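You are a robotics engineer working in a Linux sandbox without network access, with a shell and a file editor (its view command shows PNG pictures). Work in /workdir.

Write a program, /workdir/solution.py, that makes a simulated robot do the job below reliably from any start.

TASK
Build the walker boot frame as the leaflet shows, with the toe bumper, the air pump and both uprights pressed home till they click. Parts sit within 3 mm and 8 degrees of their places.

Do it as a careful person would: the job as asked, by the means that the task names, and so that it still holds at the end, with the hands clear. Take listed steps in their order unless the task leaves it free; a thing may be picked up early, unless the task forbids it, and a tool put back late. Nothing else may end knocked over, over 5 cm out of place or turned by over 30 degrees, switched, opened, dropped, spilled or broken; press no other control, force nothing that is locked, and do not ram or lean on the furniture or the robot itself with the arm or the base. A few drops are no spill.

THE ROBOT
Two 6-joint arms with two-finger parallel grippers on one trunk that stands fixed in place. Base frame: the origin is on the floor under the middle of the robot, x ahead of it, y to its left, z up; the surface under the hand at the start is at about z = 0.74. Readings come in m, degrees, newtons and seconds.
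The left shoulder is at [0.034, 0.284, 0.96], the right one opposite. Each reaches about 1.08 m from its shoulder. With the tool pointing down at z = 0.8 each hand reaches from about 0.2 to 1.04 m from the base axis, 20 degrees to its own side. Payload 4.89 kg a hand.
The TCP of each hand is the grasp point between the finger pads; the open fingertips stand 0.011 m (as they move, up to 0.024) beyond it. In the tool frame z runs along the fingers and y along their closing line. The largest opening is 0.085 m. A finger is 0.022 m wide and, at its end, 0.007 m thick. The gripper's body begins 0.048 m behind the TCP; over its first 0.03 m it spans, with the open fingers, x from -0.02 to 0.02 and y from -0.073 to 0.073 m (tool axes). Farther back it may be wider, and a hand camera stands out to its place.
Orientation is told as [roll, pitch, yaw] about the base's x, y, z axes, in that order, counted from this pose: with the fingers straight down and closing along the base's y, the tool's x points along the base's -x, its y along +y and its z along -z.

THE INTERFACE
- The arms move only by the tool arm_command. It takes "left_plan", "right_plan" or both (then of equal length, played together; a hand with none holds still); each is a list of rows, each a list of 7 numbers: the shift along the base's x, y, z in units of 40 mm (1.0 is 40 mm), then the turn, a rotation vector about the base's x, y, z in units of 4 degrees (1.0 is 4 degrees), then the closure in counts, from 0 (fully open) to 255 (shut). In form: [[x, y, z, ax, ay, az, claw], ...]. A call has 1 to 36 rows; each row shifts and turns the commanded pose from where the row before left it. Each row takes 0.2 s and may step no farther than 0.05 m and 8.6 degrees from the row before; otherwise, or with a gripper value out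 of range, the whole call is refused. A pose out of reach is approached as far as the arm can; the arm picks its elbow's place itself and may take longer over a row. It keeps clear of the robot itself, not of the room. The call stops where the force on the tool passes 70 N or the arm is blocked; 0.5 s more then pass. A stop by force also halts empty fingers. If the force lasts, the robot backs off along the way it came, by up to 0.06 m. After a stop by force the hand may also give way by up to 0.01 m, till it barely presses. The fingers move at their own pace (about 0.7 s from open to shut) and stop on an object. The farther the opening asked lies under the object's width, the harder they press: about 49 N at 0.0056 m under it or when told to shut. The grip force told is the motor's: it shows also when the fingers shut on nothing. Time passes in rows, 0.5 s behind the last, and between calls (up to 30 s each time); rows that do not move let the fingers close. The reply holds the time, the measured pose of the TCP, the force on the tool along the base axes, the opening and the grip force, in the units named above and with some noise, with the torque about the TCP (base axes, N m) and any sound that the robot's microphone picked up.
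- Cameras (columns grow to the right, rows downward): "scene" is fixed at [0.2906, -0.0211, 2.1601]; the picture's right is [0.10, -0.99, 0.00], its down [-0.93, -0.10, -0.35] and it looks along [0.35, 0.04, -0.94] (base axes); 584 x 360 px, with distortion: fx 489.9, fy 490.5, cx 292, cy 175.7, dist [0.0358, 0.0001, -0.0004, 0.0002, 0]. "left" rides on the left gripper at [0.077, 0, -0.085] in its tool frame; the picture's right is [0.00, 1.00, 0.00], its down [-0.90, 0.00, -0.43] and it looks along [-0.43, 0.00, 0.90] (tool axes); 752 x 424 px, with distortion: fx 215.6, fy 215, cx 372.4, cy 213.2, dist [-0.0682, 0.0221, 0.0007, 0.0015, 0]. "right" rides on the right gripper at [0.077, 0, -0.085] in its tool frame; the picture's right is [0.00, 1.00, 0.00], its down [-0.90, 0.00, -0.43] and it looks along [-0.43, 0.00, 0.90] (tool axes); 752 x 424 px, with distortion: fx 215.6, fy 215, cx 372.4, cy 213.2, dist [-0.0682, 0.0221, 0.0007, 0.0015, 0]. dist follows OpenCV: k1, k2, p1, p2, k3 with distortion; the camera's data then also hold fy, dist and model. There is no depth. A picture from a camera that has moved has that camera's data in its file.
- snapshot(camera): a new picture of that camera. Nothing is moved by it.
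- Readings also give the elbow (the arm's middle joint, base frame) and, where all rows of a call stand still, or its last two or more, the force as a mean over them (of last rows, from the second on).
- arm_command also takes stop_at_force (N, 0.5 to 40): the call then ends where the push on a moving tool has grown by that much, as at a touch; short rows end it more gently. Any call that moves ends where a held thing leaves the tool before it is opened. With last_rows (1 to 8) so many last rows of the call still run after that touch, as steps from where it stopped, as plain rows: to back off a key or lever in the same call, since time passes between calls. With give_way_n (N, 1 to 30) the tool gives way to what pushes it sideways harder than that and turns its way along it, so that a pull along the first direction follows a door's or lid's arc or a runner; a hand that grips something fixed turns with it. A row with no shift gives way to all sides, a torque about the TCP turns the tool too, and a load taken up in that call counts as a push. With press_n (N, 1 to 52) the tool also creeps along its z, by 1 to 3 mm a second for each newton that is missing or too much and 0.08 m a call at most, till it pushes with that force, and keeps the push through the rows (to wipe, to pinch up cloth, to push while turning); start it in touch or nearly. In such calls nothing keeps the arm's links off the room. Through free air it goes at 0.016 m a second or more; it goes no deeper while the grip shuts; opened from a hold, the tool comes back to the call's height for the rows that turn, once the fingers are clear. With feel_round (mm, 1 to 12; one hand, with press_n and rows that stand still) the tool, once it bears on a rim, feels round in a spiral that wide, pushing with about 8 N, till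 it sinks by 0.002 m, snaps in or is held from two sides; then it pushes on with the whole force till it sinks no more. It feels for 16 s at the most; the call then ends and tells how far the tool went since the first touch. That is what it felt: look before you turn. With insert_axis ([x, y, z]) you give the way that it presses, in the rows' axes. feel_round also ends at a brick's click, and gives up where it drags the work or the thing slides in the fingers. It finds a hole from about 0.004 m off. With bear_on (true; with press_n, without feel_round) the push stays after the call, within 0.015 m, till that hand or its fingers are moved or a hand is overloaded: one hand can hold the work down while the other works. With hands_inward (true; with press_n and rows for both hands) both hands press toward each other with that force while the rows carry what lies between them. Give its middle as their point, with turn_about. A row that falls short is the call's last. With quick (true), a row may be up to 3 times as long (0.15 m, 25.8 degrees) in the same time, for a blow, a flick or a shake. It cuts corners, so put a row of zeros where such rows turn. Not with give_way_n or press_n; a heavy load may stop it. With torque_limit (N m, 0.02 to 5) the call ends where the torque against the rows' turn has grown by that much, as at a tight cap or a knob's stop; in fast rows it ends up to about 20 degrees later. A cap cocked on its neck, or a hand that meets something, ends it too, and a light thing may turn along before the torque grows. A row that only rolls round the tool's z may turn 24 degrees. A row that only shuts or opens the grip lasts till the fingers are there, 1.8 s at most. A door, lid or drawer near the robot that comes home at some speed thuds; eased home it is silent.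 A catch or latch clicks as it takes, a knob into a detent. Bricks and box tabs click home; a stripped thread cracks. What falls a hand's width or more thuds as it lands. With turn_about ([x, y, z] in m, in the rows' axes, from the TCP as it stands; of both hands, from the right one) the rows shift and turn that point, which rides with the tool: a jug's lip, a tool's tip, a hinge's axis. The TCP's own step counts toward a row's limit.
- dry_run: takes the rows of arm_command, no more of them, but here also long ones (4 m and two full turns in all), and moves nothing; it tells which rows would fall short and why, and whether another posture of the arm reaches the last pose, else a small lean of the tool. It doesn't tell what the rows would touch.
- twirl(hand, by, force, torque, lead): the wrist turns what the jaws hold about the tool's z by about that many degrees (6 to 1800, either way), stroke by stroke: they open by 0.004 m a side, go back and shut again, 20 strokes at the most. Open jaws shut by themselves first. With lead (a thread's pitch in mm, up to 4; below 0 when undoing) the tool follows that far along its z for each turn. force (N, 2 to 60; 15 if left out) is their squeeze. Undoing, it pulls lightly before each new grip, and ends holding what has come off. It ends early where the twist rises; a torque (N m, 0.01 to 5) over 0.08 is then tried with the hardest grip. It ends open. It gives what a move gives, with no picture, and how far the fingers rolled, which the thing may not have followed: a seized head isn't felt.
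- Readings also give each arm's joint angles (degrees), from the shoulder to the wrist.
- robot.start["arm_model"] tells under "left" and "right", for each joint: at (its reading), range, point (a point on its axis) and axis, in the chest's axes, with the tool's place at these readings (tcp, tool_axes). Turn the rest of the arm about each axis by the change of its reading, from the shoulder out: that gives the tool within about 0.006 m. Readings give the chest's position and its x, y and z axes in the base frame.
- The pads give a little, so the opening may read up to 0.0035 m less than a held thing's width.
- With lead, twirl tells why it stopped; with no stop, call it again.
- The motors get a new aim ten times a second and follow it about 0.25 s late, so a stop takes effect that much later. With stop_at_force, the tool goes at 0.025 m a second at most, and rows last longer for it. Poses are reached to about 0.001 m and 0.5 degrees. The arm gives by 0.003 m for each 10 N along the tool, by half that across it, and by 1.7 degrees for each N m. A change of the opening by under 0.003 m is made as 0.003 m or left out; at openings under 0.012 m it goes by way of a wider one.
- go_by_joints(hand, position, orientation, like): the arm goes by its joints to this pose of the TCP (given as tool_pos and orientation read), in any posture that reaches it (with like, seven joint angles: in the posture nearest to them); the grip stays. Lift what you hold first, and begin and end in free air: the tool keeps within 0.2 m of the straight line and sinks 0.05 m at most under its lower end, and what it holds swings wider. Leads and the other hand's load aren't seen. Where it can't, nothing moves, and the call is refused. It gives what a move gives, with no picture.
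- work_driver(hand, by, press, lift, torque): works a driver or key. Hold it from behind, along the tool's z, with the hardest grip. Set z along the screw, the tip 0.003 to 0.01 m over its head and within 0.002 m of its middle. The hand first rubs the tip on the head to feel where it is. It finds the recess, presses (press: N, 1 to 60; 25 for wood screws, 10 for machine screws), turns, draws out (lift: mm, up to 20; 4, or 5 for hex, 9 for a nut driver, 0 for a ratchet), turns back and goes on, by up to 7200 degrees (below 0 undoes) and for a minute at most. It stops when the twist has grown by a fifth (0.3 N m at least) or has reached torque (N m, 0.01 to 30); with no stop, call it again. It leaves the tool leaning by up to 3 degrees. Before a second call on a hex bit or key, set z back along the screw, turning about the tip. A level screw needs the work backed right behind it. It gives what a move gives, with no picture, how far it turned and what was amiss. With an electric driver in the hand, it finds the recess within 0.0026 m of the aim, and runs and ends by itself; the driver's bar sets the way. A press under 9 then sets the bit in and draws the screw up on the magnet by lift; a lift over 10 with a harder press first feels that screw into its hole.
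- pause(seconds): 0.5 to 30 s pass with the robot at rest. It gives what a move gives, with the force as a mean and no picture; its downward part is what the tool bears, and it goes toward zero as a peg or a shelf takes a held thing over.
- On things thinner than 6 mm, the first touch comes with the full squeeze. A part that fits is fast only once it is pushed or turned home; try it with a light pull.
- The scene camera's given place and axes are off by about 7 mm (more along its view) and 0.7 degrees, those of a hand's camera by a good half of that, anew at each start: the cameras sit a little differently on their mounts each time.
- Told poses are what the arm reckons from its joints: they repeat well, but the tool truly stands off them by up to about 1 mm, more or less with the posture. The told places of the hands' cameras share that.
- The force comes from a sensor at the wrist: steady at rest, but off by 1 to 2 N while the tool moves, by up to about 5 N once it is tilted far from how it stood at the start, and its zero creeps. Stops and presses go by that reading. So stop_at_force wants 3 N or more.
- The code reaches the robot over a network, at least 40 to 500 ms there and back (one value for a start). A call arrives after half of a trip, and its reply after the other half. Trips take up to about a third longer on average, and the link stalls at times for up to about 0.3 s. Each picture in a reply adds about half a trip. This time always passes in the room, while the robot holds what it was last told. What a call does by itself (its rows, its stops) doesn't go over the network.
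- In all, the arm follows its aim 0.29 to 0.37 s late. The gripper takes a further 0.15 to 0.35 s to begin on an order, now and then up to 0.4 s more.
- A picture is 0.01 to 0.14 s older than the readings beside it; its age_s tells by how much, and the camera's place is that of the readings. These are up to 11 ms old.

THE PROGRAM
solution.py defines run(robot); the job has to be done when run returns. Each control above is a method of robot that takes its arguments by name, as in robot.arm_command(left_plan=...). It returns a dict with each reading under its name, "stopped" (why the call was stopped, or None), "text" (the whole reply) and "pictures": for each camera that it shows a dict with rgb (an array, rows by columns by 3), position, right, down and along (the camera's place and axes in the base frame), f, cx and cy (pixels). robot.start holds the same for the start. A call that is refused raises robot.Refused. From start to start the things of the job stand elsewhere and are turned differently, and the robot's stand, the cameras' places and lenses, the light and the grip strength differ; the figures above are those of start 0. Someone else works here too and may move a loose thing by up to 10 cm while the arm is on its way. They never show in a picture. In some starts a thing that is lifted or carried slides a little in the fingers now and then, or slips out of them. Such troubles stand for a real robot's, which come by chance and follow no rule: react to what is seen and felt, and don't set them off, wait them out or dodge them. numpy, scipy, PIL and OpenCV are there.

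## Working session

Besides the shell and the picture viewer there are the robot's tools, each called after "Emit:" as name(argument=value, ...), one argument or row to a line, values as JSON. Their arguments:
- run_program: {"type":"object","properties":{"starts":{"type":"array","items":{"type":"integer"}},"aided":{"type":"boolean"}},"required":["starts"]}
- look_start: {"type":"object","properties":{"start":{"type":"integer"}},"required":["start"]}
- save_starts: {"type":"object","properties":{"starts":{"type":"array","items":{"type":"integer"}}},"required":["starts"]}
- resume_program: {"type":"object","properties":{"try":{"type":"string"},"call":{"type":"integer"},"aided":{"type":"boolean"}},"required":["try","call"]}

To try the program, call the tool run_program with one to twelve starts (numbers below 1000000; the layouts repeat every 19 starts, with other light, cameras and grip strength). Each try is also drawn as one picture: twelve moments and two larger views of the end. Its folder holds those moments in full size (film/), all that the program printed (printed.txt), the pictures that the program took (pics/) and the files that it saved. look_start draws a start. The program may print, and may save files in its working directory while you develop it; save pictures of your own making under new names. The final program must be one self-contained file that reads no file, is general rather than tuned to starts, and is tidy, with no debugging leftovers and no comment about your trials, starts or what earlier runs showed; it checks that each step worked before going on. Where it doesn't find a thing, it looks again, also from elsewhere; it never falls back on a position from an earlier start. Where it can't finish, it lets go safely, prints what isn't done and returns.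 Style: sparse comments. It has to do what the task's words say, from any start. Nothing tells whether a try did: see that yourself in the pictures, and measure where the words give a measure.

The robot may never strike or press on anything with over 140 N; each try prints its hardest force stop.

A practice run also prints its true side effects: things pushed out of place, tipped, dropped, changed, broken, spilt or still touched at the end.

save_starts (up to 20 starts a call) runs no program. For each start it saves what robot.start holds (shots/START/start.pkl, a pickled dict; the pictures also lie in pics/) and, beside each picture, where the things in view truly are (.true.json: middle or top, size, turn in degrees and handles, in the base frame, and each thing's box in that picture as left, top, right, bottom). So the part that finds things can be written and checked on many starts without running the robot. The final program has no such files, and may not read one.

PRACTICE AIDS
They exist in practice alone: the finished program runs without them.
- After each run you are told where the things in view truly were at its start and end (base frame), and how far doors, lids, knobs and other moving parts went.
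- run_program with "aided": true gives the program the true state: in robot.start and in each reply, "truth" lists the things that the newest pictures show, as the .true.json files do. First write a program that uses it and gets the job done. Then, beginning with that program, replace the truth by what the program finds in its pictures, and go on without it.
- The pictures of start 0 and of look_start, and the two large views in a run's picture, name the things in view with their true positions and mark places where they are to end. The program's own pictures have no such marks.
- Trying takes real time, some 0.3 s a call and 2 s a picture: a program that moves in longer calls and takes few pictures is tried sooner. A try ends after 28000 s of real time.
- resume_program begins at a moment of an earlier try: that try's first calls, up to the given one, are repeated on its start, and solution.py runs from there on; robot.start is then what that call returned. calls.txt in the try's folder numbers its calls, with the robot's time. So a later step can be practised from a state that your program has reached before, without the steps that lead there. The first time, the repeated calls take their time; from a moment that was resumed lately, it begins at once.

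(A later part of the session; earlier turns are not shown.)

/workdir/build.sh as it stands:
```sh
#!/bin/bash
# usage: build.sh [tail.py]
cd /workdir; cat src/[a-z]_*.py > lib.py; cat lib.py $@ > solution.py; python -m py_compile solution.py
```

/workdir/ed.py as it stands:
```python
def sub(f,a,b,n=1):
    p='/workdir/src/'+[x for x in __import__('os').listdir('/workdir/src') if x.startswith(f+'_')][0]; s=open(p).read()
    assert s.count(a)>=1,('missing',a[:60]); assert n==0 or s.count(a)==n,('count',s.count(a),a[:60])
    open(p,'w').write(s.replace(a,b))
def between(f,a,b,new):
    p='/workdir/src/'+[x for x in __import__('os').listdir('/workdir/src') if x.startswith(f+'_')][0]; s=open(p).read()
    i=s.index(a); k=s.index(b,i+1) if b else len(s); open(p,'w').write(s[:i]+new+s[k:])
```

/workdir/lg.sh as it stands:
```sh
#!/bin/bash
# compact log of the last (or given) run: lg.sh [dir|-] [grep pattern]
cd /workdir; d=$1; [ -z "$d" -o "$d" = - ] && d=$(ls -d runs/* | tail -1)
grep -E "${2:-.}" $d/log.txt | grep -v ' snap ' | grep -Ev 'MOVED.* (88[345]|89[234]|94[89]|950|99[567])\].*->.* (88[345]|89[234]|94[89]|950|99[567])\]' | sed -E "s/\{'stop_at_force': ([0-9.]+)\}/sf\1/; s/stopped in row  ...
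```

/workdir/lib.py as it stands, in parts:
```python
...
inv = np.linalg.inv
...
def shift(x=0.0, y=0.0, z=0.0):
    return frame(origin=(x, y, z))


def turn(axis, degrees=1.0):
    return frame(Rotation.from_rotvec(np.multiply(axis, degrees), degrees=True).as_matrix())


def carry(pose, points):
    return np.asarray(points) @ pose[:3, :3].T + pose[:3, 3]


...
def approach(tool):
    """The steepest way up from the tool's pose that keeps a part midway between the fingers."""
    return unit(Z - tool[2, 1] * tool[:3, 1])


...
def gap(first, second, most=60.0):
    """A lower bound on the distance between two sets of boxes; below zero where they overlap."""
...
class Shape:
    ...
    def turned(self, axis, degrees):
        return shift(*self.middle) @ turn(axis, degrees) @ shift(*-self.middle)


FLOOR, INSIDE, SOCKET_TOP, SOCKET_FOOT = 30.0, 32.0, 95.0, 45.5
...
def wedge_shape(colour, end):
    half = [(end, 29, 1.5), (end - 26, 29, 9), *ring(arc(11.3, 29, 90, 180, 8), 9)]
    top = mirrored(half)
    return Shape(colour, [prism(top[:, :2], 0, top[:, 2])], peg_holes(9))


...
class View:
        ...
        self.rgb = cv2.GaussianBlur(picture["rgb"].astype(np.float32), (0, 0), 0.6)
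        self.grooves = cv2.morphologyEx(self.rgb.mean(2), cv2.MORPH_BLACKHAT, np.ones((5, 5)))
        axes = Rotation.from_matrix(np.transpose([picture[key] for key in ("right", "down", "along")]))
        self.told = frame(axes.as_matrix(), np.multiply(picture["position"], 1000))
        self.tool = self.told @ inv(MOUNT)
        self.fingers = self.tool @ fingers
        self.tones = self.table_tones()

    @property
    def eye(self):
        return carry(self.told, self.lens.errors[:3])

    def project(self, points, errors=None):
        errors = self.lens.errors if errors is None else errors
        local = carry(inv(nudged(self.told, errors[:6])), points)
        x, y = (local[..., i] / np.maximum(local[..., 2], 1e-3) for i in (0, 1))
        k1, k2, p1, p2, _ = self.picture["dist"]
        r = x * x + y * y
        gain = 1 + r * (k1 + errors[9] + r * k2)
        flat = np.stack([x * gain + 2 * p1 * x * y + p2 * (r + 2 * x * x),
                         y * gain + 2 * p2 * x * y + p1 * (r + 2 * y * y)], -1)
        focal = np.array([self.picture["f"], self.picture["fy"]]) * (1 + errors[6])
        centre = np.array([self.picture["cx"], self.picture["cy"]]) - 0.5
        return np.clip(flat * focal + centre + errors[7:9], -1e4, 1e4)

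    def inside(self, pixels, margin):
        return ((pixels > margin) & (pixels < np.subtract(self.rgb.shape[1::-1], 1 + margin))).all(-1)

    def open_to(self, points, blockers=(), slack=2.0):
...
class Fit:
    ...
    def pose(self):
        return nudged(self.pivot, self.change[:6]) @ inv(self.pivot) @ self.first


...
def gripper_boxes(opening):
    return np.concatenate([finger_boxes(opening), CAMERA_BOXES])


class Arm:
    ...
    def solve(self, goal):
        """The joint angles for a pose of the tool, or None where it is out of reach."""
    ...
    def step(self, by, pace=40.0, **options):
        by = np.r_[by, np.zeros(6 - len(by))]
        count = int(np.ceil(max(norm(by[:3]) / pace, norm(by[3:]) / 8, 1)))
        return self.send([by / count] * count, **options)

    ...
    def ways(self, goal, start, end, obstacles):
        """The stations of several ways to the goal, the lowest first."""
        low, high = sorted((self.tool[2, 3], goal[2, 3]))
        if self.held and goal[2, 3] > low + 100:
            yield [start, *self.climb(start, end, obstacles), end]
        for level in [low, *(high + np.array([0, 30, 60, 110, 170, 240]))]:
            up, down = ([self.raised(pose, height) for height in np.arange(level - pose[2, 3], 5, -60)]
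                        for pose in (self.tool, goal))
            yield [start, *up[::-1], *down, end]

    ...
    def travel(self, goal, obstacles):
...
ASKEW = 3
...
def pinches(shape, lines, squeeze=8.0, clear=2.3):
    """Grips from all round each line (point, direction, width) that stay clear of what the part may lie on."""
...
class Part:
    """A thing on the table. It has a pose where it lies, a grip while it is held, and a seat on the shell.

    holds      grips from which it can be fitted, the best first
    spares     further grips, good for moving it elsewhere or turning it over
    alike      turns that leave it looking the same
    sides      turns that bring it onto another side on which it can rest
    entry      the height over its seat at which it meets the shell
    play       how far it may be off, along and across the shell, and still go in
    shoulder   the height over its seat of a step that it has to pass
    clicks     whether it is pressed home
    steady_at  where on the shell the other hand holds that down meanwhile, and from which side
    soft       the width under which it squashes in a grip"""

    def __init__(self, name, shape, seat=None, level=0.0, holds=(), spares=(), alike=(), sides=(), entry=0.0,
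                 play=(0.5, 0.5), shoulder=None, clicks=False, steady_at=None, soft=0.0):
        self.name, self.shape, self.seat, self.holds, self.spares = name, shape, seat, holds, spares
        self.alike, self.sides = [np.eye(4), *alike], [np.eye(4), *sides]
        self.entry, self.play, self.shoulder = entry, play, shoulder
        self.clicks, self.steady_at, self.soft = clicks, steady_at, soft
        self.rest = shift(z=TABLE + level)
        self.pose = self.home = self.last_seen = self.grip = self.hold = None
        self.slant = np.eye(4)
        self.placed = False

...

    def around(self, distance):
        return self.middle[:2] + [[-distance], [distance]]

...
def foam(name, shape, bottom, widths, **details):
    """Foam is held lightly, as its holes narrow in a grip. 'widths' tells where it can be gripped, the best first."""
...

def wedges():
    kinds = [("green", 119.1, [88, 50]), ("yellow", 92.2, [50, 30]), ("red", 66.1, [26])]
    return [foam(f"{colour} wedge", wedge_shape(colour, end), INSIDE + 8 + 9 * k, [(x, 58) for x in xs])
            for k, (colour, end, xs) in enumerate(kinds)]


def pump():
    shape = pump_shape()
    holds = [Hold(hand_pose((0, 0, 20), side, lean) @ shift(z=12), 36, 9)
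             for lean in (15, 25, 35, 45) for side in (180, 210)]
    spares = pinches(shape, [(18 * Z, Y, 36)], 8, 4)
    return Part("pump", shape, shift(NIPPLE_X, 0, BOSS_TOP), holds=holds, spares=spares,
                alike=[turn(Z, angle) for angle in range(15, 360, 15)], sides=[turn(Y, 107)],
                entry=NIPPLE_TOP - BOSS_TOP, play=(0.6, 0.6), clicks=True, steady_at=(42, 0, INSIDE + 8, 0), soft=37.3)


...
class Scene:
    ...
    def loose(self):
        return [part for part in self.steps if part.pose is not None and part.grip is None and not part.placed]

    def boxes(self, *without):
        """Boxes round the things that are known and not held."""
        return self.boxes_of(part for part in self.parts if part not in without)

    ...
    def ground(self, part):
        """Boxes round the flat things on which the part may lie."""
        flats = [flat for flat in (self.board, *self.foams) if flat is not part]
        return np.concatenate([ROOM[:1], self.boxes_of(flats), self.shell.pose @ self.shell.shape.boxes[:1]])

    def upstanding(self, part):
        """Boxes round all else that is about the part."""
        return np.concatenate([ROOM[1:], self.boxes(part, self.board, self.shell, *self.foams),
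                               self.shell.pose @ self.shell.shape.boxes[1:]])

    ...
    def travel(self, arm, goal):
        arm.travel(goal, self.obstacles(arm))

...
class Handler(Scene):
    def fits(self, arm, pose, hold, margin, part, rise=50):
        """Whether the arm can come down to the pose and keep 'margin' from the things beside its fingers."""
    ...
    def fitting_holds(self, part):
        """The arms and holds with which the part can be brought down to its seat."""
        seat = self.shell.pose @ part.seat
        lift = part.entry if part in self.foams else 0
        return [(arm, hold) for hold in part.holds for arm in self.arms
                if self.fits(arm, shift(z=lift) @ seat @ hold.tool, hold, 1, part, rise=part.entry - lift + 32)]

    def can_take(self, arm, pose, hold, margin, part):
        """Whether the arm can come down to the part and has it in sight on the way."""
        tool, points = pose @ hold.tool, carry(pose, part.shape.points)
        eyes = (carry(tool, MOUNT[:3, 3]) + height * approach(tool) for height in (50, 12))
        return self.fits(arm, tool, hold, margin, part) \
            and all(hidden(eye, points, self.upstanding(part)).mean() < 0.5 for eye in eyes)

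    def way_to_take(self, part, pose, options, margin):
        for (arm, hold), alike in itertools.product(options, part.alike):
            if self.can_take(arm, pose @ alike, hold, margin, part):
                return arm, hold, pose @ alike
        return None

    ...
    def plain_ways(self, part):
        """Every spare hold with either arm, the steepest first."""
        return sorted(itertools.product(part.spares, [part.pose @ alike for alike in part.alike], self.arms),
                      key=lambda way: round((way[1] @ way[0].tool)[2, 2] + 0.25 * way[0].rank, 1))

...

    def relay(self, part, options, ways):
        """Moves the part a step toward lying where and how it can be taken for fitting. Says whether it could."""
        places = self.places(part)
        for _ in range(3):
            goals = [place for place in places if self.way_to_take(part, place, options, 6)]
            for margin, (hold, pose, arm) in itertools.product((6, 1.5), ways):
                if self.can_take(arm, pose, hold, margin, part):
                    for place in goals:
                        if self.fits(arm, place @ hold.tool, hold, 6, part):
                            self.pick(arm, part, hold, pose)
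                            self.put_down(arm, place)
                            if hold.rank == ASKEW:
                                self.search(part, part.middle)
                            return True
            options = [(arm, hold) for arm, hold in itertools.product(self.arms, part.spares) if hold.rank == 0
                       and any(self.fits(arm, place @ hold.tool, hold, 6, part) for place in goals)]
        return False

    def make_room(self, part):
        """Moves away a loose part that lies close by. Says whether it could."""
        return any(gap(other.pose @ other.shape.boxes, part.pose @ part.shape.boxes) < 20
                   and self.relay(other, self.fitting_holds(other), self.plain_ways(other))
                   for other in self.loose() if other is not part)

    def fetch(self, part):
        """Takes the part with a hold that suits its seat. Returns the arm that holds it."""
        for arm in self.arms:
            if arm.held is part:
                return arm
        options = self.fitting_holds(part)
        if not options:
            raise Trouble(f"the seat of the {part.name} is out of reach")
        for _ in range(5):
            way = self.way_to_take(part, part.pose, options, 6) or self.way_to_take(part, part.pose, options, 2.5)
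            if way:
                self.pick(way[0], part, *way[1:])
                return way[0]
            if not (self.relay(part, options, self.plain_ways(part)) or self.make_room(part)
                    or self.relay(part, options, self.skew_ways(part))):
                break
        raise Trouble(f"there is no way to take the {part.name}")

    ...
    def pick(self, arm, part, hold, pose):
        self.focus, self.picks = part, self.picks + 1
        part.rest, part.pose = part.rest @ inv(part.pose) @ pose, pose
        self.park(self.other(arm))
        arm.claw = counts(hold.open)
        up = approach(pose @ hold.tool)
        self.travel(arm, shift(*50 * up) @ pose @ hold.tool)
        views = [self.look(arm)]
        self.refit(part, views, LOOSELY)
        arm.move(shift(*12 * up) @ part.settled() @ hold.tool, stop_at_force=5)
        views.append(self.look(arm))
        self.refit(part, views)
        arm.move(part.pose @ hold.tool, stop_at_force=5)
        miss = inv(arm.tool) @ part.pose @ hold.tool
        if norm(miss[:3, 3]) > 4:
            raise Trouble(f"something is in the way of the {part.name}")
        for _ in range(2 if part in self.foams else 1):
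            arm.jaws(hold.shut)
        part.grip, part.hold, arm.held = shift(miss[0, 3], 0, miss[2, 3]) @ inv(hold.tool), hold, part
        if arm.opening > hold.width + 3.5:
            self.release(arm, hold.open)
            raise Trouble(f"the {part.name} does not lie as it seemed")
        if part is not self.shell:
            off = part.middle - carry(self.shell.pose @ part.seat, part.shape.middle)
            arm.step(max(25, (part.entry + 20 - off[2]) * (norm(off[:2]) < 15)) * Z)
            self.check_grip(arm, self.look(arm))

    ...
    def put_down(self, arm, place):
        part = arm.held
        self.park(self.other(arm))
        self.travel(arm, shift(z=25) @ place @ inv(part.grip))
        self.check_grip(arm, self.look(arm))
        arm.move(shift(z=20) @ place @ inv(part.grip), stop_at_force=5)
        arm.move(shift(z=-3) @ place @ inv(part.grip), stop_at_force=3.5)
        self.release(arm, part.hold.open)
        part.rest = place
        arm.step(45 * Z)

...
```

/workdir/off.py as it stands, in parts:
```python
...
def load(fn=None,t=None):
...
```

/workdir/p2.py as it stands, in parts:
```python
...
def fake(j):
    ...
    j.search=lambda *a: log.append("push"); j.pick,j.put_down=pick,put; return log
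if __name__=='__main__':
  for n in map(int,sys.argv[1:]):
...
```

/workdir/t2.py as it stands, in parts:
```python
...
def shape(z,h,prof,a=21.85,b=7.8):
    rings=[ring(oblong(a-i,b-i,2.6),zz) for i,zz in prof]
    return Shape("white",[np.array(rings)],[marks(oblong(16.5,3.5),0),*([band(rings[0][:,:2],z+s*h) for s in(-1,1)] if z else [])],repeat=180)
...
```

```bash
cd /workdir && for d in runs/049*; do echo == $d; W=120 ./lg.sh $d '!!|<< work_out|truth AT .*wedge|checkpoint insole' | awk '/checkpoint insole/{f=1} f' | grep -v 'was stopped' | awk '!s[substr($0,1,28)]++' | tail -n +2 | head -11; done; cat q2.py
```

```text
== runs/049_start1056
!! DROP at [882.3 244.0 874.1][0.2 0.3 -76.4]
 truth AT green heel wedge [892.0 194.0 814.0] -85/0
<< work_out [886.2 244.6 809.5][-0.2 0.1 -84.9] sup0.81 n799
!! DROP at [876.5 173.9 870.1][-0.1 -0.2 -77.8]
 truth AT yellow heel wedge [884.0 136.0 793.0] -78/0
!! DROP at [844.2 264.2 846.1][-0.1 -0.2 -78.4]
 truth AT red heel wedge [826.0 262.0 745.0] -143/179
<< work_out [843.8 276.7 748.8][180.0 0 -143.0] sup0.88 n569
!! Trouble: there is no way to take the red wedge.
<< work_out [843.8 276.8 748.7][179.9 0 -142.8] sup0.86 n568
<< work_out [844.1 276.8 748.4][179.3 -1.3 -143.0] sup0.90 n483
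== runs/049_start1057
!! DROP at [853.6 427.3 877.5][0 0.3 -92.1]
 truth AT green heel wedge [856.0 373.0 766.0] -72/51
<< work_out [837.1 419.9 762.7][-51.6 -0.2 -72.6] sup0.90 n863
!! Trouble: there is no way to take the green wedge.
<< work_out [780.1 421.3 740.5][0 0.0 -58.5] sup0.87 n290
<< work_out [780.0 421.4 740.4][0 0 -110.2] sup0.89 n291
<< work_out [780.0 421.5 740.5][0 0 5.5] sup0.90 n290
!! STOPPED the green wedge could not be put in its place
== runs/049_start1058
!! DROP at [888.6 283.5 875.5][0.5 0.1 -85.6]
 truth AT green heel wedge [934.0 236.0 744.0] -51/0
<< work_out [902.5 276.0 739.2][0 0.1 -51.4] sup0.88 n611
!! Trouble: there is no way to take the green wedge.
<< work_out [902.5 275.8 739.2][0 0.1 -51.5] sup0.88 n672
<< work_out [902.5 275.9 739.2][0 0.1 -51.5] sup0.88 n678
!! STOPPED the green wedge could not be put in its place
== runs/049_start1060
!! DROP at [856.5 347.2 875.8][-0.1 0.3 -79.4]
<< work_out [778.0 466.1 739.2][-0.1 -0.1 -79.6] sup0.95 n771
 truth AT green heel wedge [886.0 124.0 784.0] -78/0
!! DROP at [885.3 208.0 870.2][0.3 0.6 -81.2]
 truth AT yellow heel wedge [889.0 161.0 812.0] -73/5
<< work_out [878.0 196.7 810.1][1.5 4.6 -72.5] sup0.88 n649
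!! DROP at [821.1 350.9 847.0][0.1 0.7 -87.6]
 truth AT red heel wedge [822.0 327.0 744.0] -88/0
<< work_out [820.4 351.9 739.6][0 0.1 -87.6] sup0.93 n611
 truth AT red heel wedge [880.0 149.0 802.0] -78/0
== runs/049_start1061
!! DROP at [871.1 252.1 873.5][0.1 -1.1 -77.4]
 truth AT green heel wedge [883.0 201.0 814.0] -77/0
<< work_out [872.4 249.6 809.9][-0.4 -0.1 -77.7] sup0.85 n669
 truth AT yellow heel wedge [951.0 489.0 744.0] -108/0
!! Trouble: the yellow wedge is not where it was.
<< work_out [963.4 522.9 739.4][0 0 -108.8] sup0.85 n656
!! DROP at [915.6 249.9 870.6][0.4 0.3 -85.1]
<< work_out [964.8 246.8 749.1][180.0 0 -70.8] sup0.86 n650
!! Trouble: there is no way to take the yellow wedge.
<< work_out [964.7 247.0 749.4][180.0 0 -70.9] sup0.85 n654
<< work_out [964.7 246.9 749.1][180.0 0 -70.8] sup0.88 n658
== runs/049_start1063
!! DROP at [883.7 323.8 875.5][0 0.2 -83.5]
 truth AT green heel wedge [933.0 275.0 750.0] -78/172
<< work_out [922.8 323.2 761.5][-179.8 8.2 -78.2] sup0.93 n764
!! Trouble: there is no way to take the green wedge.
<< work_out [922.9 323.4 761.1][-179.8 8.1 -78.2] sup0.91 n769
<< work_out [922.7 323.2 761.6][179.7 8.2 -78.3] sup0.94 n769
<< work_out [922.8 323.5 761.3][179.8 8.2 -78.2] sup0.93 n769
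!! STOPPED the green wedge could not be put in its place
== runs/049_start1064
 truth AT green heel wedge [840.0 508.0 744.0] -98/0
!! Trouble: the green wedge is not where it was.
<< work_out [846.5 557.7 739.4][0 0.1 -97.5] sup0.96 n811
!! DROP at [898.4 284.9 874.2][-0.2 0.2 -84.0]
<< work_out [894.2 270.0 739.4][0 0.1 -48.4] sup0.94 n581
!! Trouble: there is no way to take the green wedge.
<< work_out [894.1 270.0 739.3][0 0.1 -48.4] sup0.94 n589
!! STOPPED the green wedge could not be put in its place
== runs/049_start1065
!! DROP at [844.7 381.3 873.9][0.2 -0.2 -77.5]
 truth AT green heel wedge [859.0 327.0 744.0] -74/0
<< work_out [844.5 376.2 738.6][0 0 -74.0] sup0.96 n737
<< work_out [844.3 376.0 739.0][0 0.1 -73.9] sup0.92 n725
<< work_out [844.5 376.0 739.0][0 0.1 -74.1] sup0.95 n778
<< work_out [844.6 376.1 738.6][-0.1 0 -74.0] sup0.97 n692
!! Trouble: the green wedge was not found.
<< work_out [844.6 375.9 738.7][0 0 -74.1] sup0.96 n781
<< work_out [844.2 376.0 739.2][0 0.1 -74.0] sup0.90 n700
<< work_out [844.5 376.0 738.6][0 0 -74.1] sup0.97 n730
<< work_out [844.7 376.0 738.7][0 0 -74.1] sup0.96 n781
import re,glob,sys
for d in sorted(glob.glob('runs/03[68]*')+glob.glob('runs/04[2-9]*')):
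    try: L=open(d+'/log.txt').read().split('\n')
    except: continue
    out=[];n=0;pk=None
    for i,l in enumerate(L):
        if l.startswith('>> pick'):
            pk=' '.join(l.split('[')[0].split()[3:]); n+=1; i0=i
            if pk=='insole':
                C=[x for x in L[i:i+22] if ' n3 [0.0 0.0 0.0]' in x]
                if C: out.append('ins(z%s Fz%s %s)'%(re.search(r'-> \[\S+ \S+ (\S+)\]',C[-1])[1],re.search(r'F\[\S+ \S+ (\S+)\]',C[-1])[1],re.search(r' (g[\d.]+)',C[-1])[1]))
        if 'LEFT-TOOL' in l and ' n3 [0.0 0.0 0.0]' not in l: out.append(f'SLIP#{n}:{pk}'+('@lift' if '[0.0 0.0 25.0]' in l else ''))
        if 'slid by' in l: out.append(f'slid#{n}:{pk[-8:]}')
    print(d[5:],' '.join(out))
```

```bash
cd /workdir && python q2.py | grep -E '^0(36|38|42)' | sed -E 's/ins\([^)]*\) ?//g' | cut -c1-150; for n in 1046 1049 1053 1054; do echo $n; done >/dev/null; W=170 ./lg.sh runs/049_start1065 | awk '/DROP at .844/{f=1} f' | grep -E 'find|fit\[refresh|<< work_out|truth AT' | head -14; W=170 ./lg.sh runs/049_start1057 | awk '/DROP at .853/{f=1} f' | grep -E '>> (pick|relay|put)|find|!!|truth AT' | head -30
```

```text
036_start1014 SLIP#3:insole@lift slid#3:insole SLIP#7:red wedge SLIP#15:far narrow guide
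036_start1015 SLIP#2:insole@lift slid#2:insole slid#10: upright SLIP#10:near upright SLIP#14:near wide guide
036_start1016 SLIP#9:near upright SLIP#13:near wide guide
036_start1017 
036_start1018 SLIP#3:insole slid#3:insole SLIP#4:insole SLIP#7:green wedge SLIP#20:near narrow guide slid#23:ow guide
036_start1019 SLIP#9:near upright slid#10: upright SLIP#10:near upright SLIP#18:near narrow guide SLIP#19:near narrow guide SLIP#24:near narrow guide
036_start1021 
036_start1022 slid#15:ow guide SLIP#19:near tip slid#20:near tip
038_start1023 
038_start1024 SLIP#18:far tip slid#21:far tip slid#26:far tip
038_start1025 
038_start1026 
038_start1028 
038_start1029 
038_start1031 
038_start1032 
042_start1033 SLIP#3:insole@lift slid#3:insole slid#10: upright SLIP#11:near upright
042_start1034 
042_start1035 
042_start1036 
042_start1037 
042_start1038 
042_start1040 SLIP#2:insole 
042_start1041 SLIP#2:insole@lift slid#2:insole 
042_start1042 SLIP#9:near upright
042_start1043 
042_start1044 
042_start1045 
 truth AT green heel wedge [859.0 327.0 744.0] -74/0
 fit[refresh] yellow wedge v[175] sup0.96 n118 tinge0.97 d[0.42 -0.18 -1.90 -0.07 0.07 -0.13 0] [943.5 446.8 738.0][0 -0.1 -127.8]
 fit[refresh] red wedge v[175] sup0.99 n76 tinge0.99 d[0.38 -0.18 -0.52 -0.06 -0.01 0.29 0] [682.2 477.9 739.5][0 -0.1 -79.3]
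 fit[refresh] pump v[175] sup0.93 n51 tinge1.00 d[-0.42 -0.56 -0.37 0 0 -0.05 0] [818.3 280.8 739.6][0 0 -0.1]
 fit[refresh] far upright v[175] sup0.92 n182 tinge1.00 d[-0.74 -3.96 -0.75 0.17 0.03 -0.55 0] [746.2 57.5 759.9][0 -0.2 90.4]
<< work_out [844.5 376.2 738.6][0 0 -74.0] sup0.96 n737
<< work_out [844.3 376.0 739.0][0 0.1 -73.9] sup0.92 n725
 fit[refresh] yellow wedge v[194] sup0.94 n130 tinge0.98 d[0.18 -0.48 -1.54 -0.03 0.11 -0.17 0] [943.3 446.5 738.4][-0.1 -0.1 -127.8]
 fit[refresh] red wedge v[194] sup0.99 n109 tinge1.00 d[0.43 -0.16 -1.01 -0.02 -0.02 0.12 0] [682.3 477.9 739.0][0 0 -79.4]
 fit[refresh] pump v[194] sup0.89 n61 tinge1.00 d[-0.71 -0.56 0.02 0 0 -0.03 0] [818.0 280.8 740.0][0 0 -0.1]
 fit[refresh] far upright v[194] sup0.89 n182 tinge1.00 d[-0.86 -5.02 -0.74 0.27 -0.01 -0.41 0] [746.3 56.4 759.8][0 -0.3 90.5]
 fit[refresh] far upright v[194] sup0.88 n182 tinge1.00 d[-0.62 -2.93 -1.67 0.20 0.01 0.01 0] [670.1 54.0 759.0][0 -0.2 90.7]
<< work_out [844.5 376.0 739.0][0 0.1 -74.1] sup0.95 n778
<< work_out [844.3 376.0 739.3][0 0.1 -74.0] sup0.96 n699
!! DROP at [853.6 427.3 877.5][0 0.3 -92.1]
!! Trouble: the left arm was stopped: the held thing left the tool.
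 truth AT green heel wedge [856.0 373.0 766.0] -72/51
>> relay green wedge 
>> relay yellow wedge 
>> relay pump 
>> pick left pump [-3.0 0 29.2][180.0 15.0 180.0] 
 truth AT green heel wedge [853.0 373.0 764.0] -63/30
>> put_down left 
>> relay green wedge 
>> relay yellow wedge 
>> relay bumper 
>> relay green wedge 
!! Trouble: there is no way to take the green wedge.
 truth AT green heel wedge [864.0 370.0 744.0] -61/0
 truth AT air pump [780.0 422.0 757.0] -28/0
 find green wedge v[259] None
>> relay green wedge 
>> relay yellow wedge 
>> relay bumper 
>> relay green wedge 
!! Trouble: there is no way to take the green wedge.
 find green wedge v[274] None
>> relay green wedge 
>> relay yellow wedge 
>> relay bumper 
>> relay green wedge 
!! Trouble: there is no way to take the green wedge.
 find green wedge v[289] None
>> relay green wedge 
```

```bash
cd /workdir && export OMP_NUM_THREADS=1; W=150 ./lg.sh runs/049_start1057 | awk '/checkpoint shell/{f=1} /checkpoint insole/{exit} f' | grep -E '>> (pick|relay|put)|!!|truth AT|<< work_out|TOUCH' | head -44; cat > b2.py <<'E'
import off,lib,time,collections,sys
from lib import *
for fn in sys.argv[1:]:
    j=off.load(fn); p=next(p for p in j.steps if not p.placed); c=collections.Counter()
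    for x in (5,15,26,38,50,70,88,100):
      for h in pinches(p.shape,[(np.array([x,0,4.5]),Y,58)],7):
        for a in j.arms:
            T=p.pose@h.tool
            if T[2,2]>-.45 or abs(T[2,1])>.6: continue
            U,B=j.ground(p),j.upstanding(p); G=[shift(*z*approach(T))@T@gripper_boxes(h.open) for z in (0,20,60,100,140)]
            if not all(gap(b,U,0)>-1 for b in G): c[x,'ground']+=1
            elif not all(gap(b,B,3)>1.5 for b in G): c[x,'beside']+=1
            else: c[x,'reach' if a.solve(T) is None or a.solve(shift(*50*approach(T))@T) is None else 'arm' if not j.fits(a,T,h,1.5,p) else 'sight' if not j.can_take(a,p.pose,h,1.5,p) else 'good']+=1
    print(fn,dict(c))
E
python b2.py runs/049_start1058/stop_green_wedge.pkl runs/049_start1064/stop_green_wedge.pkl
```

```text
>> pick left insole [97.0 0 21.6][180.0 0 180.0] 
!! DROP at [788.9 71.9 871.5][-0.3 -0.3 -84.7]
!! Trouble: the left arm was stopped: the held thing left the tool.
 truth AT foam insole [798.0 -32.0 774.0] -85/3
<< work_out [788.0 67.3 765.1][-0.2 -3.1 -84.6] sup0.91 n1043
>> pick left insole [97.0 0 21.6][180.0 0 180.0] 
!! DROP at [810.8 95.9 898.3][0 -2.7 -83.0]
!! Trouble: the left arm was stopped: the held thing left the tool.
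 truth AT foam insole [811.0 -11.0 757.0] -73/6
<< work_out [781.2 84.0 764.3][-0.8 6.3 -73.3] sup0.91 n1062
>> relay insole 
>> relay bumper 
>> pick right bumper [0.2 4.0 32.9][180.0 -15.0 -90.0] 
>> put_down right 
#129 t319.6 R n1 [0.2 0.1 -22.9] c188 sf3.5 -> [718.2 22.7 783.3] F[-0.2 0.8 1.1] w30.4 g44.5 TOUCH 
>> relay insole 
>> relay far upright 
>> relay insole 
!! Trouble: there is no way to take the insole.
 truth AT toe bumper [720.0 21.0 766.0] 44/0
<< work_out [719.3 20.6 748.2][0 0.1 44.3] sup0.82 n485
>> relay insole 
>> relay bumper 
>> pick left bumper [0.2 2.7 28.0][180.0 15.0 90.0] 
>> put_down left 
#159 t397.5 L n1 [0.3 -0.1 -23.1] c188 sf3.5 -> [828.1 330.7 770.8] F[0.7 -1.2 0.4] w30.8 g43.1 TOUCH 
>> relay insole 
>> relay far upright 
>> relay insole 
>> pick left insole [38.8 -0.1 23.1][-179.1 -15.8 175.8] 
 truth AT toe bumper [831.0 329.0 758.0] 46/0
>> put_down left 
 truth AT boot upright [661.0 170.0 761.0] -11/90
 truth AT boot upright [737.0 156.0 761.0] -12/90
 truth AT boot parts board [669.0 17.0 749.0] -102/0
 truth AT foam insole [718.0 -98.0 757.0] -93/13
<< work_out [722.8 2.0 756.6][-13.4 1.9 -93.5] sup0.90 n1181
>> pick left insole [97.0 0 21.6][180.0 0 180.0] 
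 truth AT foam insole [897.0 74.0 776.0] -78/0
runs/049_start1058/stop_green_wedge.pkl {(5, 'ground'): 16, (5, 'good'): 4, (5, 'reach'): 4, (5, 'beside'): 40, (15, 'ground'): 28, (15, 'beside'): 40, (26, 'ground'): 32, (26, 'beside'): 40, (38, 'ground'): 48, (38, 'beside'): 24, (50, 'ground'): 64, (50, 'beside'): 8, (70, 'ground'): 72, (88, 'ground'): 68, (100, 'ground'): 52, (100, 'beside'): 12}
runs/049_start1064/stop_green_wedge.pkl {(5, 'ground'): 16, (5, 'beside'): 48, (15, 'ground'): 28, (15, 'beside'): 40, (26, 'ground'): 36, (26, 'beside'): 36, (38, 'ground'): 56, (38, 'beside'): 16, (50, 'ground'): 72, (70, 'ground'): 72, (88, 'ground'): 68, (100, 'ground'): 60, (100, 'beside'): 4}
```

```bash
cd /workdir && W=175 ./lg.sh runs/049_start1057 | awk '/pick left insole \[38.8/{f=1} /work_out insole/{if(f)exit} f' | grep -vE 'fit\[(refresh|seated)' | head -40
```

```text
>> pick left insole [38.8 -0.1 23.1][-179.1 -15.8 175.8] 
#162 t414.6 L n13 [-33.5 -286.0 17.7][30 20 -33] c39 -> [794.8 44.7 833.5] F[-0.1 -0.2 0.1] w72.5 g0.1 
 truth AT toe bumper [831.0 329.0 758.0] 46/0
 fit[refit] insole v[163] sup0.88 n137 tinge1.00 d[0.09 1.59 1.06 0.10 0.02 0.06 0] [781.2 85.6 765.6][-0.8 6.4 -73.3]
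#164 t417.7 L n1 [-1.3 1.2 -38.5] c39 sf5 -> [793.7 46.4 795.1] F[-0.5 0 0.1] w72.5 g0.1 
 fit[refit] insole v[163, 165] sup0.88 n246 tinge1.00 d[-0.04 0.01 1.45 0.15 0.06 -0.01 0] [781.2 85.6 766.1][-0.8 6.5 -73.3]
#166 t419.8 L n1 [-0.5 0 -10.5] c39 sf5 -> [793.0 45.9 784.7] F[-0.1 0 0.1] w72.5 g0.1 
#167 t422.9 L n3 [0 0.0 0] c87 -> [793.1 46.6 785.2] F[-0.6 -0.2 1.0] w56.4 g4.3 
#168 t424.5 L n3 [0 0.0 0] c87 -> [793.1 46.6 785.2] F[-0.5 -0.3 0.8] w56.4 g3.9 
#169 t425.8 L n1 [0 0.0 25.0] c87 -> [793.1 46.3 809.5] F[-0.5 0 -0.5] w56.4 g3.6 
 truth held foam insole in tool [-66.3 5.1 12.6] mine [-64.7 4.6 1.7] yaw-74.0 tilt15
 fit[grip] insole v[170] sup0.35 n81 tinge0.92 d[0.45 0.61 1.18 -0.05 -0.15 0.23 -0.04] [781.8 87.2 789.6][-0.6 6.2 -73.4]
>> put_down left 
#171 t428.3 L n3 [-75.2 -82.2 -2.2][-6 -1 -17] c87 -> [718.2 -35.6 806.9] F[0.6 0.3 0.1] w55.9 g4.0 
 truth held foam insole in tool [-66.3 5.2 17.9] mine [-64.2 5.0 2.7] yaw-90.0 tilt13
 truth AT boot upright [661.0 170.0 761.0] -11/90
 truth AT boot upright [737.0 156.0 761.0] -12/90
 truth AT boot parts board [669.0 17.0 749.0] -102/0
 fit[grip] insole v[172] sup0.67 n90 tinge1.00 d[1.56 -0.21 -0.20 0.02 -0.43 -0.79 -0.14] [718.9 5.2 783.8][0.2 -0.2 -89.6]
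#173 t430.3 L n1 [-0.2 -1.1 -5.9][0 0 -1] c87 sf5 -> [718.2 -36.9 801.7] F[0.7 -0.1 -0.3] w55.9 g4.1 
#174 t432.3 L n1 [-0.1 0.1 -23.3] c87 sf3.5 -> [717.6 -37.0 778.7] F[-0.1 -0.1 0.8] w56.4 g3.4 
#175 t434.3 L n3 [0 0.0 0] c39 -> [717.8 -36.9 778.2] F[-0.3 -0.2 0.1] w72.0 g0.0 
#176 t435.8 L n2 [0 0.0 45.0] c39 -> [717.7 -37.0 822.8] F[-0.2 -0.3 -0.2] w72.0 g0.1 
>> search insole 
#177 t440.7 L n19 [-158.0 517.4 176.6][-13 -13 95] c39 -> [559.9 480.5 999.8] F[-0.4 -0.6 -0.1] w72.0 g0.0 
#178 t444.5 R n13 [161.2 383.2 -53.0] c75 -> [721.8 -95.7 946.2] F[0.2 -0.5 0.5] w60.5 g0.1 
 truth AT foam insole [718.0 -98.0 757.0] -93/13
 find far upright v[179] [713.2 53.8 758.8][0 0.5 77.0]
 find near upright v[179] [639.8 68.8 758.1][0 0.5 78.3]
#180 t447.9 R n3 [28.1 64.1 -82.5] c75 -> [749.7 -31.2 863.9] F[-0.7 0.5 -0.1] w60.5 g0.2 
#182 t450.9 R n5 [-53.6 0 1.6][0 -30 0] c75 -> [696.5 -31.8 865.7] F[-0.3 -0.3 0] w60.5 g0.0 
#184 t454.5 R n9 [11.3 -20.1 -0.3][3 2 60] c75 -> [707.8 -51.7 865.5] F[-0.1 -0.4 -1.4] w60.5 g0.0 
#186 t458.1 R n9 [23.3 -0.1 -0.4][-0 3 60] c75 -> [730.8 -52.0 864.9] F[1.1 -1.0 -0.2] w60.5 g0.1 
 fit[measure_board] board v[179, 181, 183, 185, 187] sup0.19 n1484 tinge0.16 d[-2.99 -1.11 -0.31 0 0.00 1.01 0] [716.6 34.9 739.4][0 0 -89.5]
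```

```bash
cd /workdir && export OMP_NUM_THREADS=1; sed -n '/^def approach/,/^def /p' lib.py | head -8; python - <<'E'
from ed import *
sub('e',"""    sides      turns that bring it onto another side on which it can rest
""","""    sides      turns that bring it onto another side on which it can rest
    tilts      angles about its y axis from which it topples back when let go
""")
sub('e',"""holds=(), spares=(), alike=(), sides=(), entry=0.0,
                 play=(0.5, 0.5), shoulder=None, clicks=False, steady_at=None, soft=0.0):""",
"""holds=(), spares=(), alike=(), sides=(), tilts=(), entry=0.0,
                 play=(0.5, 0.5), shoulder=None, clicks=False, steady_at=None, soft=0.0):""")
sub('e',"""        self.alike, self.sides = [np.eye(4), *alike], [np.eye(4), *sides]
""","""        self.alike, self.sides, self.tilts = [np.eye(4), *alike], [np.eye(4), *sides], tilts
""")
sub('e',"""    def around(self, distance):""",'''    @property
    def lift(self):
        """How high it is carried at the least. A part that is held askew may droop."""
        return 25 + 0.2 * self.shape.size.max() * (self.hold.rank == ASKEW)

    def tilted(self, place, angle):
        """The pose from which it topples onto the place."""
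        pose = place @ turn(Y, angle)
        lying, leaning = carry(place, self.shape.points), carry(pose, self.shape.points)
        low = leaning[:, 2].argmin()
        return shift(*(lying[low] - leaning[low])[:2], lying[:, 2].min() - leaning[low, 2]) @ pose

    def around(self, distance):''')
between('e','def wedges():','def pump():','''def wedges():
    kinds = [("green", 119.1, [88, 50, 8]), ("yellow", 92.2, [50, 30, 8]), ("red", 66.1, [26, 8])]
    shapes = [(wedge_shape(colour, end), [(x, 58) for x in xs]) for colour, end, xs in kinds]
    return [foam(f"{shape.colour} wedge", shape, INSIDE + 8 + 9 * k, widths, sides=[shape.turned(X, 180)],
                 tilts=(55, -55, 70, -70)) for k, (shape, widths) in enumerate(shapes)]


''')
between('g','    def relay(self, part, options, ways):','    def fetch(self, part):','''    def relay(self, part, options, ways):
        """Moves the part a step toward lying where and how it can be taken for fitting. Says whether it could."""
        places = self.places(part)
        for _ in range(3):
            flat = [place for place in places if self.way_to_take(part, place, options, 6)]
            tilted = [part.tilted(place, angle) for angle in part.tilts for place in flat]
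            for goals, margin, (hold, pose, arm) in itertools.product(filter(None, (flat, tilted)), (6, 1.5), ways):
                if self.can_take(arm, pose, hold, margin, part):
                    for place in goals:
                        if self.fits(arm, place @ hold.tool, hold, 6, part):
                            self.pick(arm, part, hold, pose)
                            self.put_down(arm, place)
                            if hold.rank == ASKEW or goals is tilted:
                                self.search(part, part.middle)
                            return True
            options = [(arm, hold) for arm, hold in itertools.product(self.arms, part.spares) if hold.rank == 0
                       and any(self.fits(arm, place @ hold.tool, hold, 6, part) for place in flat + tilted)]
        return False

    def make_room(self, part):
        """Moves away a loose part that lies close by, and on which this one may lean. Says whether it could."""
        for other in self.loose():
            if other is not part and gap(other.pose @ other.shape.boxes, part.pose @ part.shape.boxes) < 20 \\
                    and self.relay(other, self.fitting_holds(other), self.plain_ways(other)):
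                self.focus = part
                self.search(part, part.middle)
                return True
        return False

''')
sub('g',"arm.step(max(25, (part.entry","arm.step(max(part.lift, (part.entry")
sub('g',"self.travel(arm, shift(z=25) @ place @ inv(part.grip))","self.travel(arm, shift(z=part.lift) @ place @ inv(part.grip))")
sub('d',"goal[2, 3] > low + 100","goal[2, 3] > low + 60")
sub('f',"""                if len(views) > 1 and fit.seen > 50 and fit.support > 0.5 and tinge > 0 \\
                        and gap(fit.pose @ part.shape.boxes, self.boxes(self.board, self.shell, *self.uprights)) > -5:
""","""                room = gap(fit.pose @ part.shape.boxes, self.boxes(self.board, self.shell, *self.uprights))
                if len(views) > 1 and fit.seen > 50 and fit.support > 0.5 and tinge > 0 \\
                        and (room > -5 or part in self.foams):
""")
E
./build.sh; cat > b3.py <<'E'
import off,lib,time,sys
from lib import *
from p2 import fake
def fake2(j):
    log=fake(j)
    def put(arm,place):
        j.cur.pose=j.cur.rest=place; m=j.cur.middle; T=place@j.hold.tool
        log.append(f'>({m[0]:.0f},{m[1]:.0f},{m[2]:.0f} up{place[2,2]:.2f} lean{np.degrees(np.arccos(-T[2,2])):.0f} cam{T[2,0]:.1f})')
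    pk=j.pick
    def pick(arm,part,hold,pose): j.hold=hold; pk(arm,part,hold,pose); log.append('x%.0f'%carry(hold.tool,20*Z)[0])
    def search(p,near):
        if p is j.cur and abs(p.pose[2,2])<.9:
            for k in (55,-55,70,-70):
                P=p.pose@turn(Y,-k)
                if abs(P[2,2])>.999:
                    A=carry(p.pose,p.shape.points); B=carry(P,p.shape.points); low=A[:,2].argmin()
                    p.pose=p.rest=shift(*(A[low]-B[low])[:2],A[low,2]-B[:,2].min())@P; break
        log.append('S')
    j.pick,j.put_down,j.search=pick,put,search
    return log
if __name__=='__main__':
  for fn in sys.argv[1:]:
    j=off.load(fn); p=next(p for p in j.steps if not p.placed); log=fake2(j); t=time.time()
    try: j.fetch(p)
    except Trouble as e: log.append('!!')
    print(fn[9:],' '.join(log),'%.0fs'%(time.time()-t))
E
python b3.py runs/049_start{1056,1058,1061,1063,1064}/stop_*wedge.pkl
```

```text
def approach(tool):
    """The steepest way up from the tool's pose that keeps a part midway between the fingers."""
    return unit(Z - tool[2, 1] * tool[:3, 1])


def box(x, y, z):
start1056/stop_red_wedge.pkl !! 12s
start1058/stop_green_wedge.pkl ly48r3 x-7 >(708,28,751 up1.00 lean48 cam0.7) S ly0r0 x88 5s
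start1061/stop_yellow_wedge.pkl !! 9s
start1063/stop_green_wedge.pkl ly45r0 x3 >(830,450,744 up1.00 lean45 cam-0.7) S ly52r0 x20 >(748,44,812 up0.34 lean50 cam-0.8) S ly0r0 x88 4s
start1064/stop_green_wedge.pkl !! 7s
```

```bash
cd /workdir && ls && diff -r src_v7 src | head -400
```

```text
V.pkl
__pycache__
b1.py
b2.py
b3.py
body.py
build.sh
c1.py
cal0.py
cal1.py
cal2.py
chk.py
ckpt
d1.py
d2.py
d3.py
dev.py
dev.sh
dist.py
dl.py
drop.txt
drop2.txt
drop3.txt
dv_survey.py
e047.txt
ed.py
efit.py
f1.py
f2.py
fallen
full.txt
fv.py
gr.py
harness.py
helpers.py
kin.py
lens0.pkl
lens1.pkl
lg.sh
lib.py
m1.py
m2.py
mont.py
off.py
p2.py
p3.py
p4.py
p5.py
p6.py
pics
plan1.py
pop.txt
q1.py
q2.py
r1.py
r2.py
r3.py
r4.py
r5.py
runs
s1.py
s2.py
s3.py
s4.py
s5.py
s6.py
s7.py
sec.sh
shots
show.py
sm.sh
solution.py
solution_047.py
src
src_v1
src_v2
src_v3
src_v4
src_v5
src_v6
src_v7
start0
t1.py
t2.py
t3.py
tab.py
tab2.py
v
wg.py
xlib.py
diff -r src_v7/d_arm.py src/d_arm.py
75a76,79
>     @property
>     def squeezing(self):
>         return self.reading("grasp_force") > 0.6
> 
212c216
<         if self.held and goal[2, 3] > low + 100:
---
>         if self.held and goal[2, 3] > low + 60:
diff -r src_v7/e_parts.py src/e_parts.py
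34c34
< def skewed(shape, hold, amounts):
---
> def skewed(shape, pose, hold, amounts):
37c37,38
<     back = abs(back) + hold.width / 2 * abs(np.sin(np.radians(tilt)))
---
>     slope = np.arcsin((pose @ hold.tool)[2, 1])
>     back = abs(back) + hold.width / 2 * (abs(np.sin(slope - np.radians(tilt))) - abs(np.sin(slope)))
57a59
>     tilts      angles about its y axis from which it topples back when let go
65c67
<     def __init__(self, name, shape, seat=None, level=0.0, holds=(), spares=(), alike=(), sides=(), entry=0.0,
---
>     def __init__(self, name, shape, seat=None, level=0.0, holds=(), spares=(), alike=(), sides=(), tilts=(), entry=0.0,
68c70
<         self.alike, self.sides = [np.eye(4), *alike], [np.eye(4), *sides]
---
>         self.alike, self.sides, self.tilts = [np.eye(4), *alike], [np.eye(4), *sides], tilts
84a87,98
>     @property
>     def lift(self):
>         """How high it is carried at the least. A part that is held askew may droop."""
>         return 25 + 0.2 * self.shape.size.max() * (self.hold.rank == ASKEW)
> 
>     def tilted(self, place, angle):
>         """The pose from which it topples onto the place."""
>         pose = place @ turn(Y, angle)
>         lying, leaning = carry(place, self.shape.points), carry(pose, self.shape.points)
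>         low = leaning[:, 2].argmin()
>         return shift(*(lying[low] - leaning[low])[:2], lying[:, 2].min() - leaning[low, 2]) @ pose
> 
110,112c124,127
<     kinds = [("green", 119.1, [88, 50]), ("yellow", 92.2, [50, 30]), ("red", 66.1, [26])]
<     return [foam(f"{colour} wedge", wedge_shape(colour, end), INSIDE + 8 + 9 * k, [(x, 58) for x in xs])
<             for k, (colour, end, xs) in enumerate(kinds)]
---
>     kinds = [("green", 119.1, [88, 50, 8]), ("yellow", 92.2, [50, 30, 8]), ("red", 66.1, [26, 8])]
>     shapes = [(wedge_shape(colour, end), [(x, 58) for x in xs]) for colour, end, xs in kinds]
>     return [foam(f"{shape.colour} wedge", shape, INSIDE + 8 + 9 * k, widths, sides=[shape.turned(X, 180)],
>                  tilts=(55, -55, 70, -70)) for k, (shape, widths) in enumerate(shapes)]
diff -r src_v7/f_scene.py src/f_scene.py
219a220
>                 room = gap(fit.pose @ part.shape.boxes, self.boxes(self.board, self.shell, *self.uprights))
221c222
<                         and gap(fit.pose @ part.shape.boxes, self.boxes(self.board, self.shell, *self.uprights)) > -5:
---
>                         and (room > -5 or part in self.foams):
diff -r src_v7/g_handling.py src/g_handling.py
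72c72
<             hold = skewed(part.shape, hold, amount * chance.uniform(-1, 1, 5))
---
>             hold = skewed(part.shape, pose, hold, amount * chance.uniform(-1, 1, 5))
84,85c84,86
<             goals = [place for place in places if self.way_to_take(part, place, options, 6)]
<             for margin, (hold, pose, arm) in itertools.product((6, 1.5), ways):
---
>             flat = [place for place in places if self.way_to_take(part, place, options, 6)]
>             tilted = [part.tilted(place, angle) for angle in part.tilts for place in flat]
>             for goals, margin, (hold, pose, arm) in itertools.product(filter(None, (flat, tilted)), (6, 1.5), ways):
91c92
<                             if hold.rank == ASKEW:
---
>                             if hold.rank == ASKEW or goals is tilted:
95c96
<                        and any(self.fits(arm, place @ hold.tool, hold, 6, part) for place in goals)]
---
>                        and any(self.fits(arm, place @ hold.tool, hold, 6, part) for place in flat + tilted)]
99,102c100,107
<         """Moves away a loose part that lies close by. Says whether it could."""
<         return any(gap(other.pose @ other.shape.boxes, part.pose @ part.shape.boxes) < 20
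<                    and self.relay(other, self.fitting_holds(other), self.plain_ways(other))
<                    for other in self.loose() if other is not part)
---
>         """Moves away a loose part that lies close by, and on which this one may lean. Says whether it could."""
>         for other in self.loose():
>             if other is not part and gap(other.pose @ other.shape.boxes, part.pose @ part.shape.boxes) < 20 \
>                     and self.relay(other, self.fitting_holds(other), self.plain_ways(other)):
>                 self.focus = part
>                 self.search(part, part.middle)
>                 return True
>         return False
133a139,142
>     def between_pads(self, arm, grip):
>         tip = fingertip(arm.opening)
>         return gap(grip @ arm.held.shape.boxes, box((-9, 9), (-5, 5), (tip - 35, tip - 1))[None]) <= 0
> 
136,137c145,146
<         part, tip = arm.held, fingertip(arm.opening)
<         if gap(part.grip @ part.shape.boxes, box((-9, 9), (-5, 5), (tip - 35, tip - 1))[None]) > 0:
---
>         part = arm.held
>         if not self.between_pads(arm, part.grip):
140,141c149
<             return view is None or arm.reading("grasp_force") > 0.6 \
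<                 or view.tinge(part.shape, view.tool @ part.grip, ()) > 0.5
---
>             return view is None or arm.squeezing or view.tinge(part.shape, view.tool @ part.grip, ()) > 0.5
150,151c158,161
<         if fit.support > 0.25:
<             part.grip = inv(view.tool) @ fit.pose
---
>         grip, felt = inv(view.tool) @ fit.pose, part in self.foams and arm.squeezing
>         shown = fit.support > 0.25 and (self.between_pads(arm, grip) or not felt)
>         if shown:
>             part.grip = grip
154c164
<         return fit.support > 0.25
---
>         return shown
180c190
<             arm.step(max(25, (part.entry + 20 - off[2]) * (norm(off[:2]) < 15)) * Z)
---
>             arm.step(max(part.lift, (part.entry + 20 - off[2]) * (norm(off[:2]) < 15)) * Z)
191c201
<         self.travel(arm, shift(z=25) @ place @ inv(part.grip))
---
>         self.travel(arm, shift(z=part.lift) @ place @ inv(part.grip))
```

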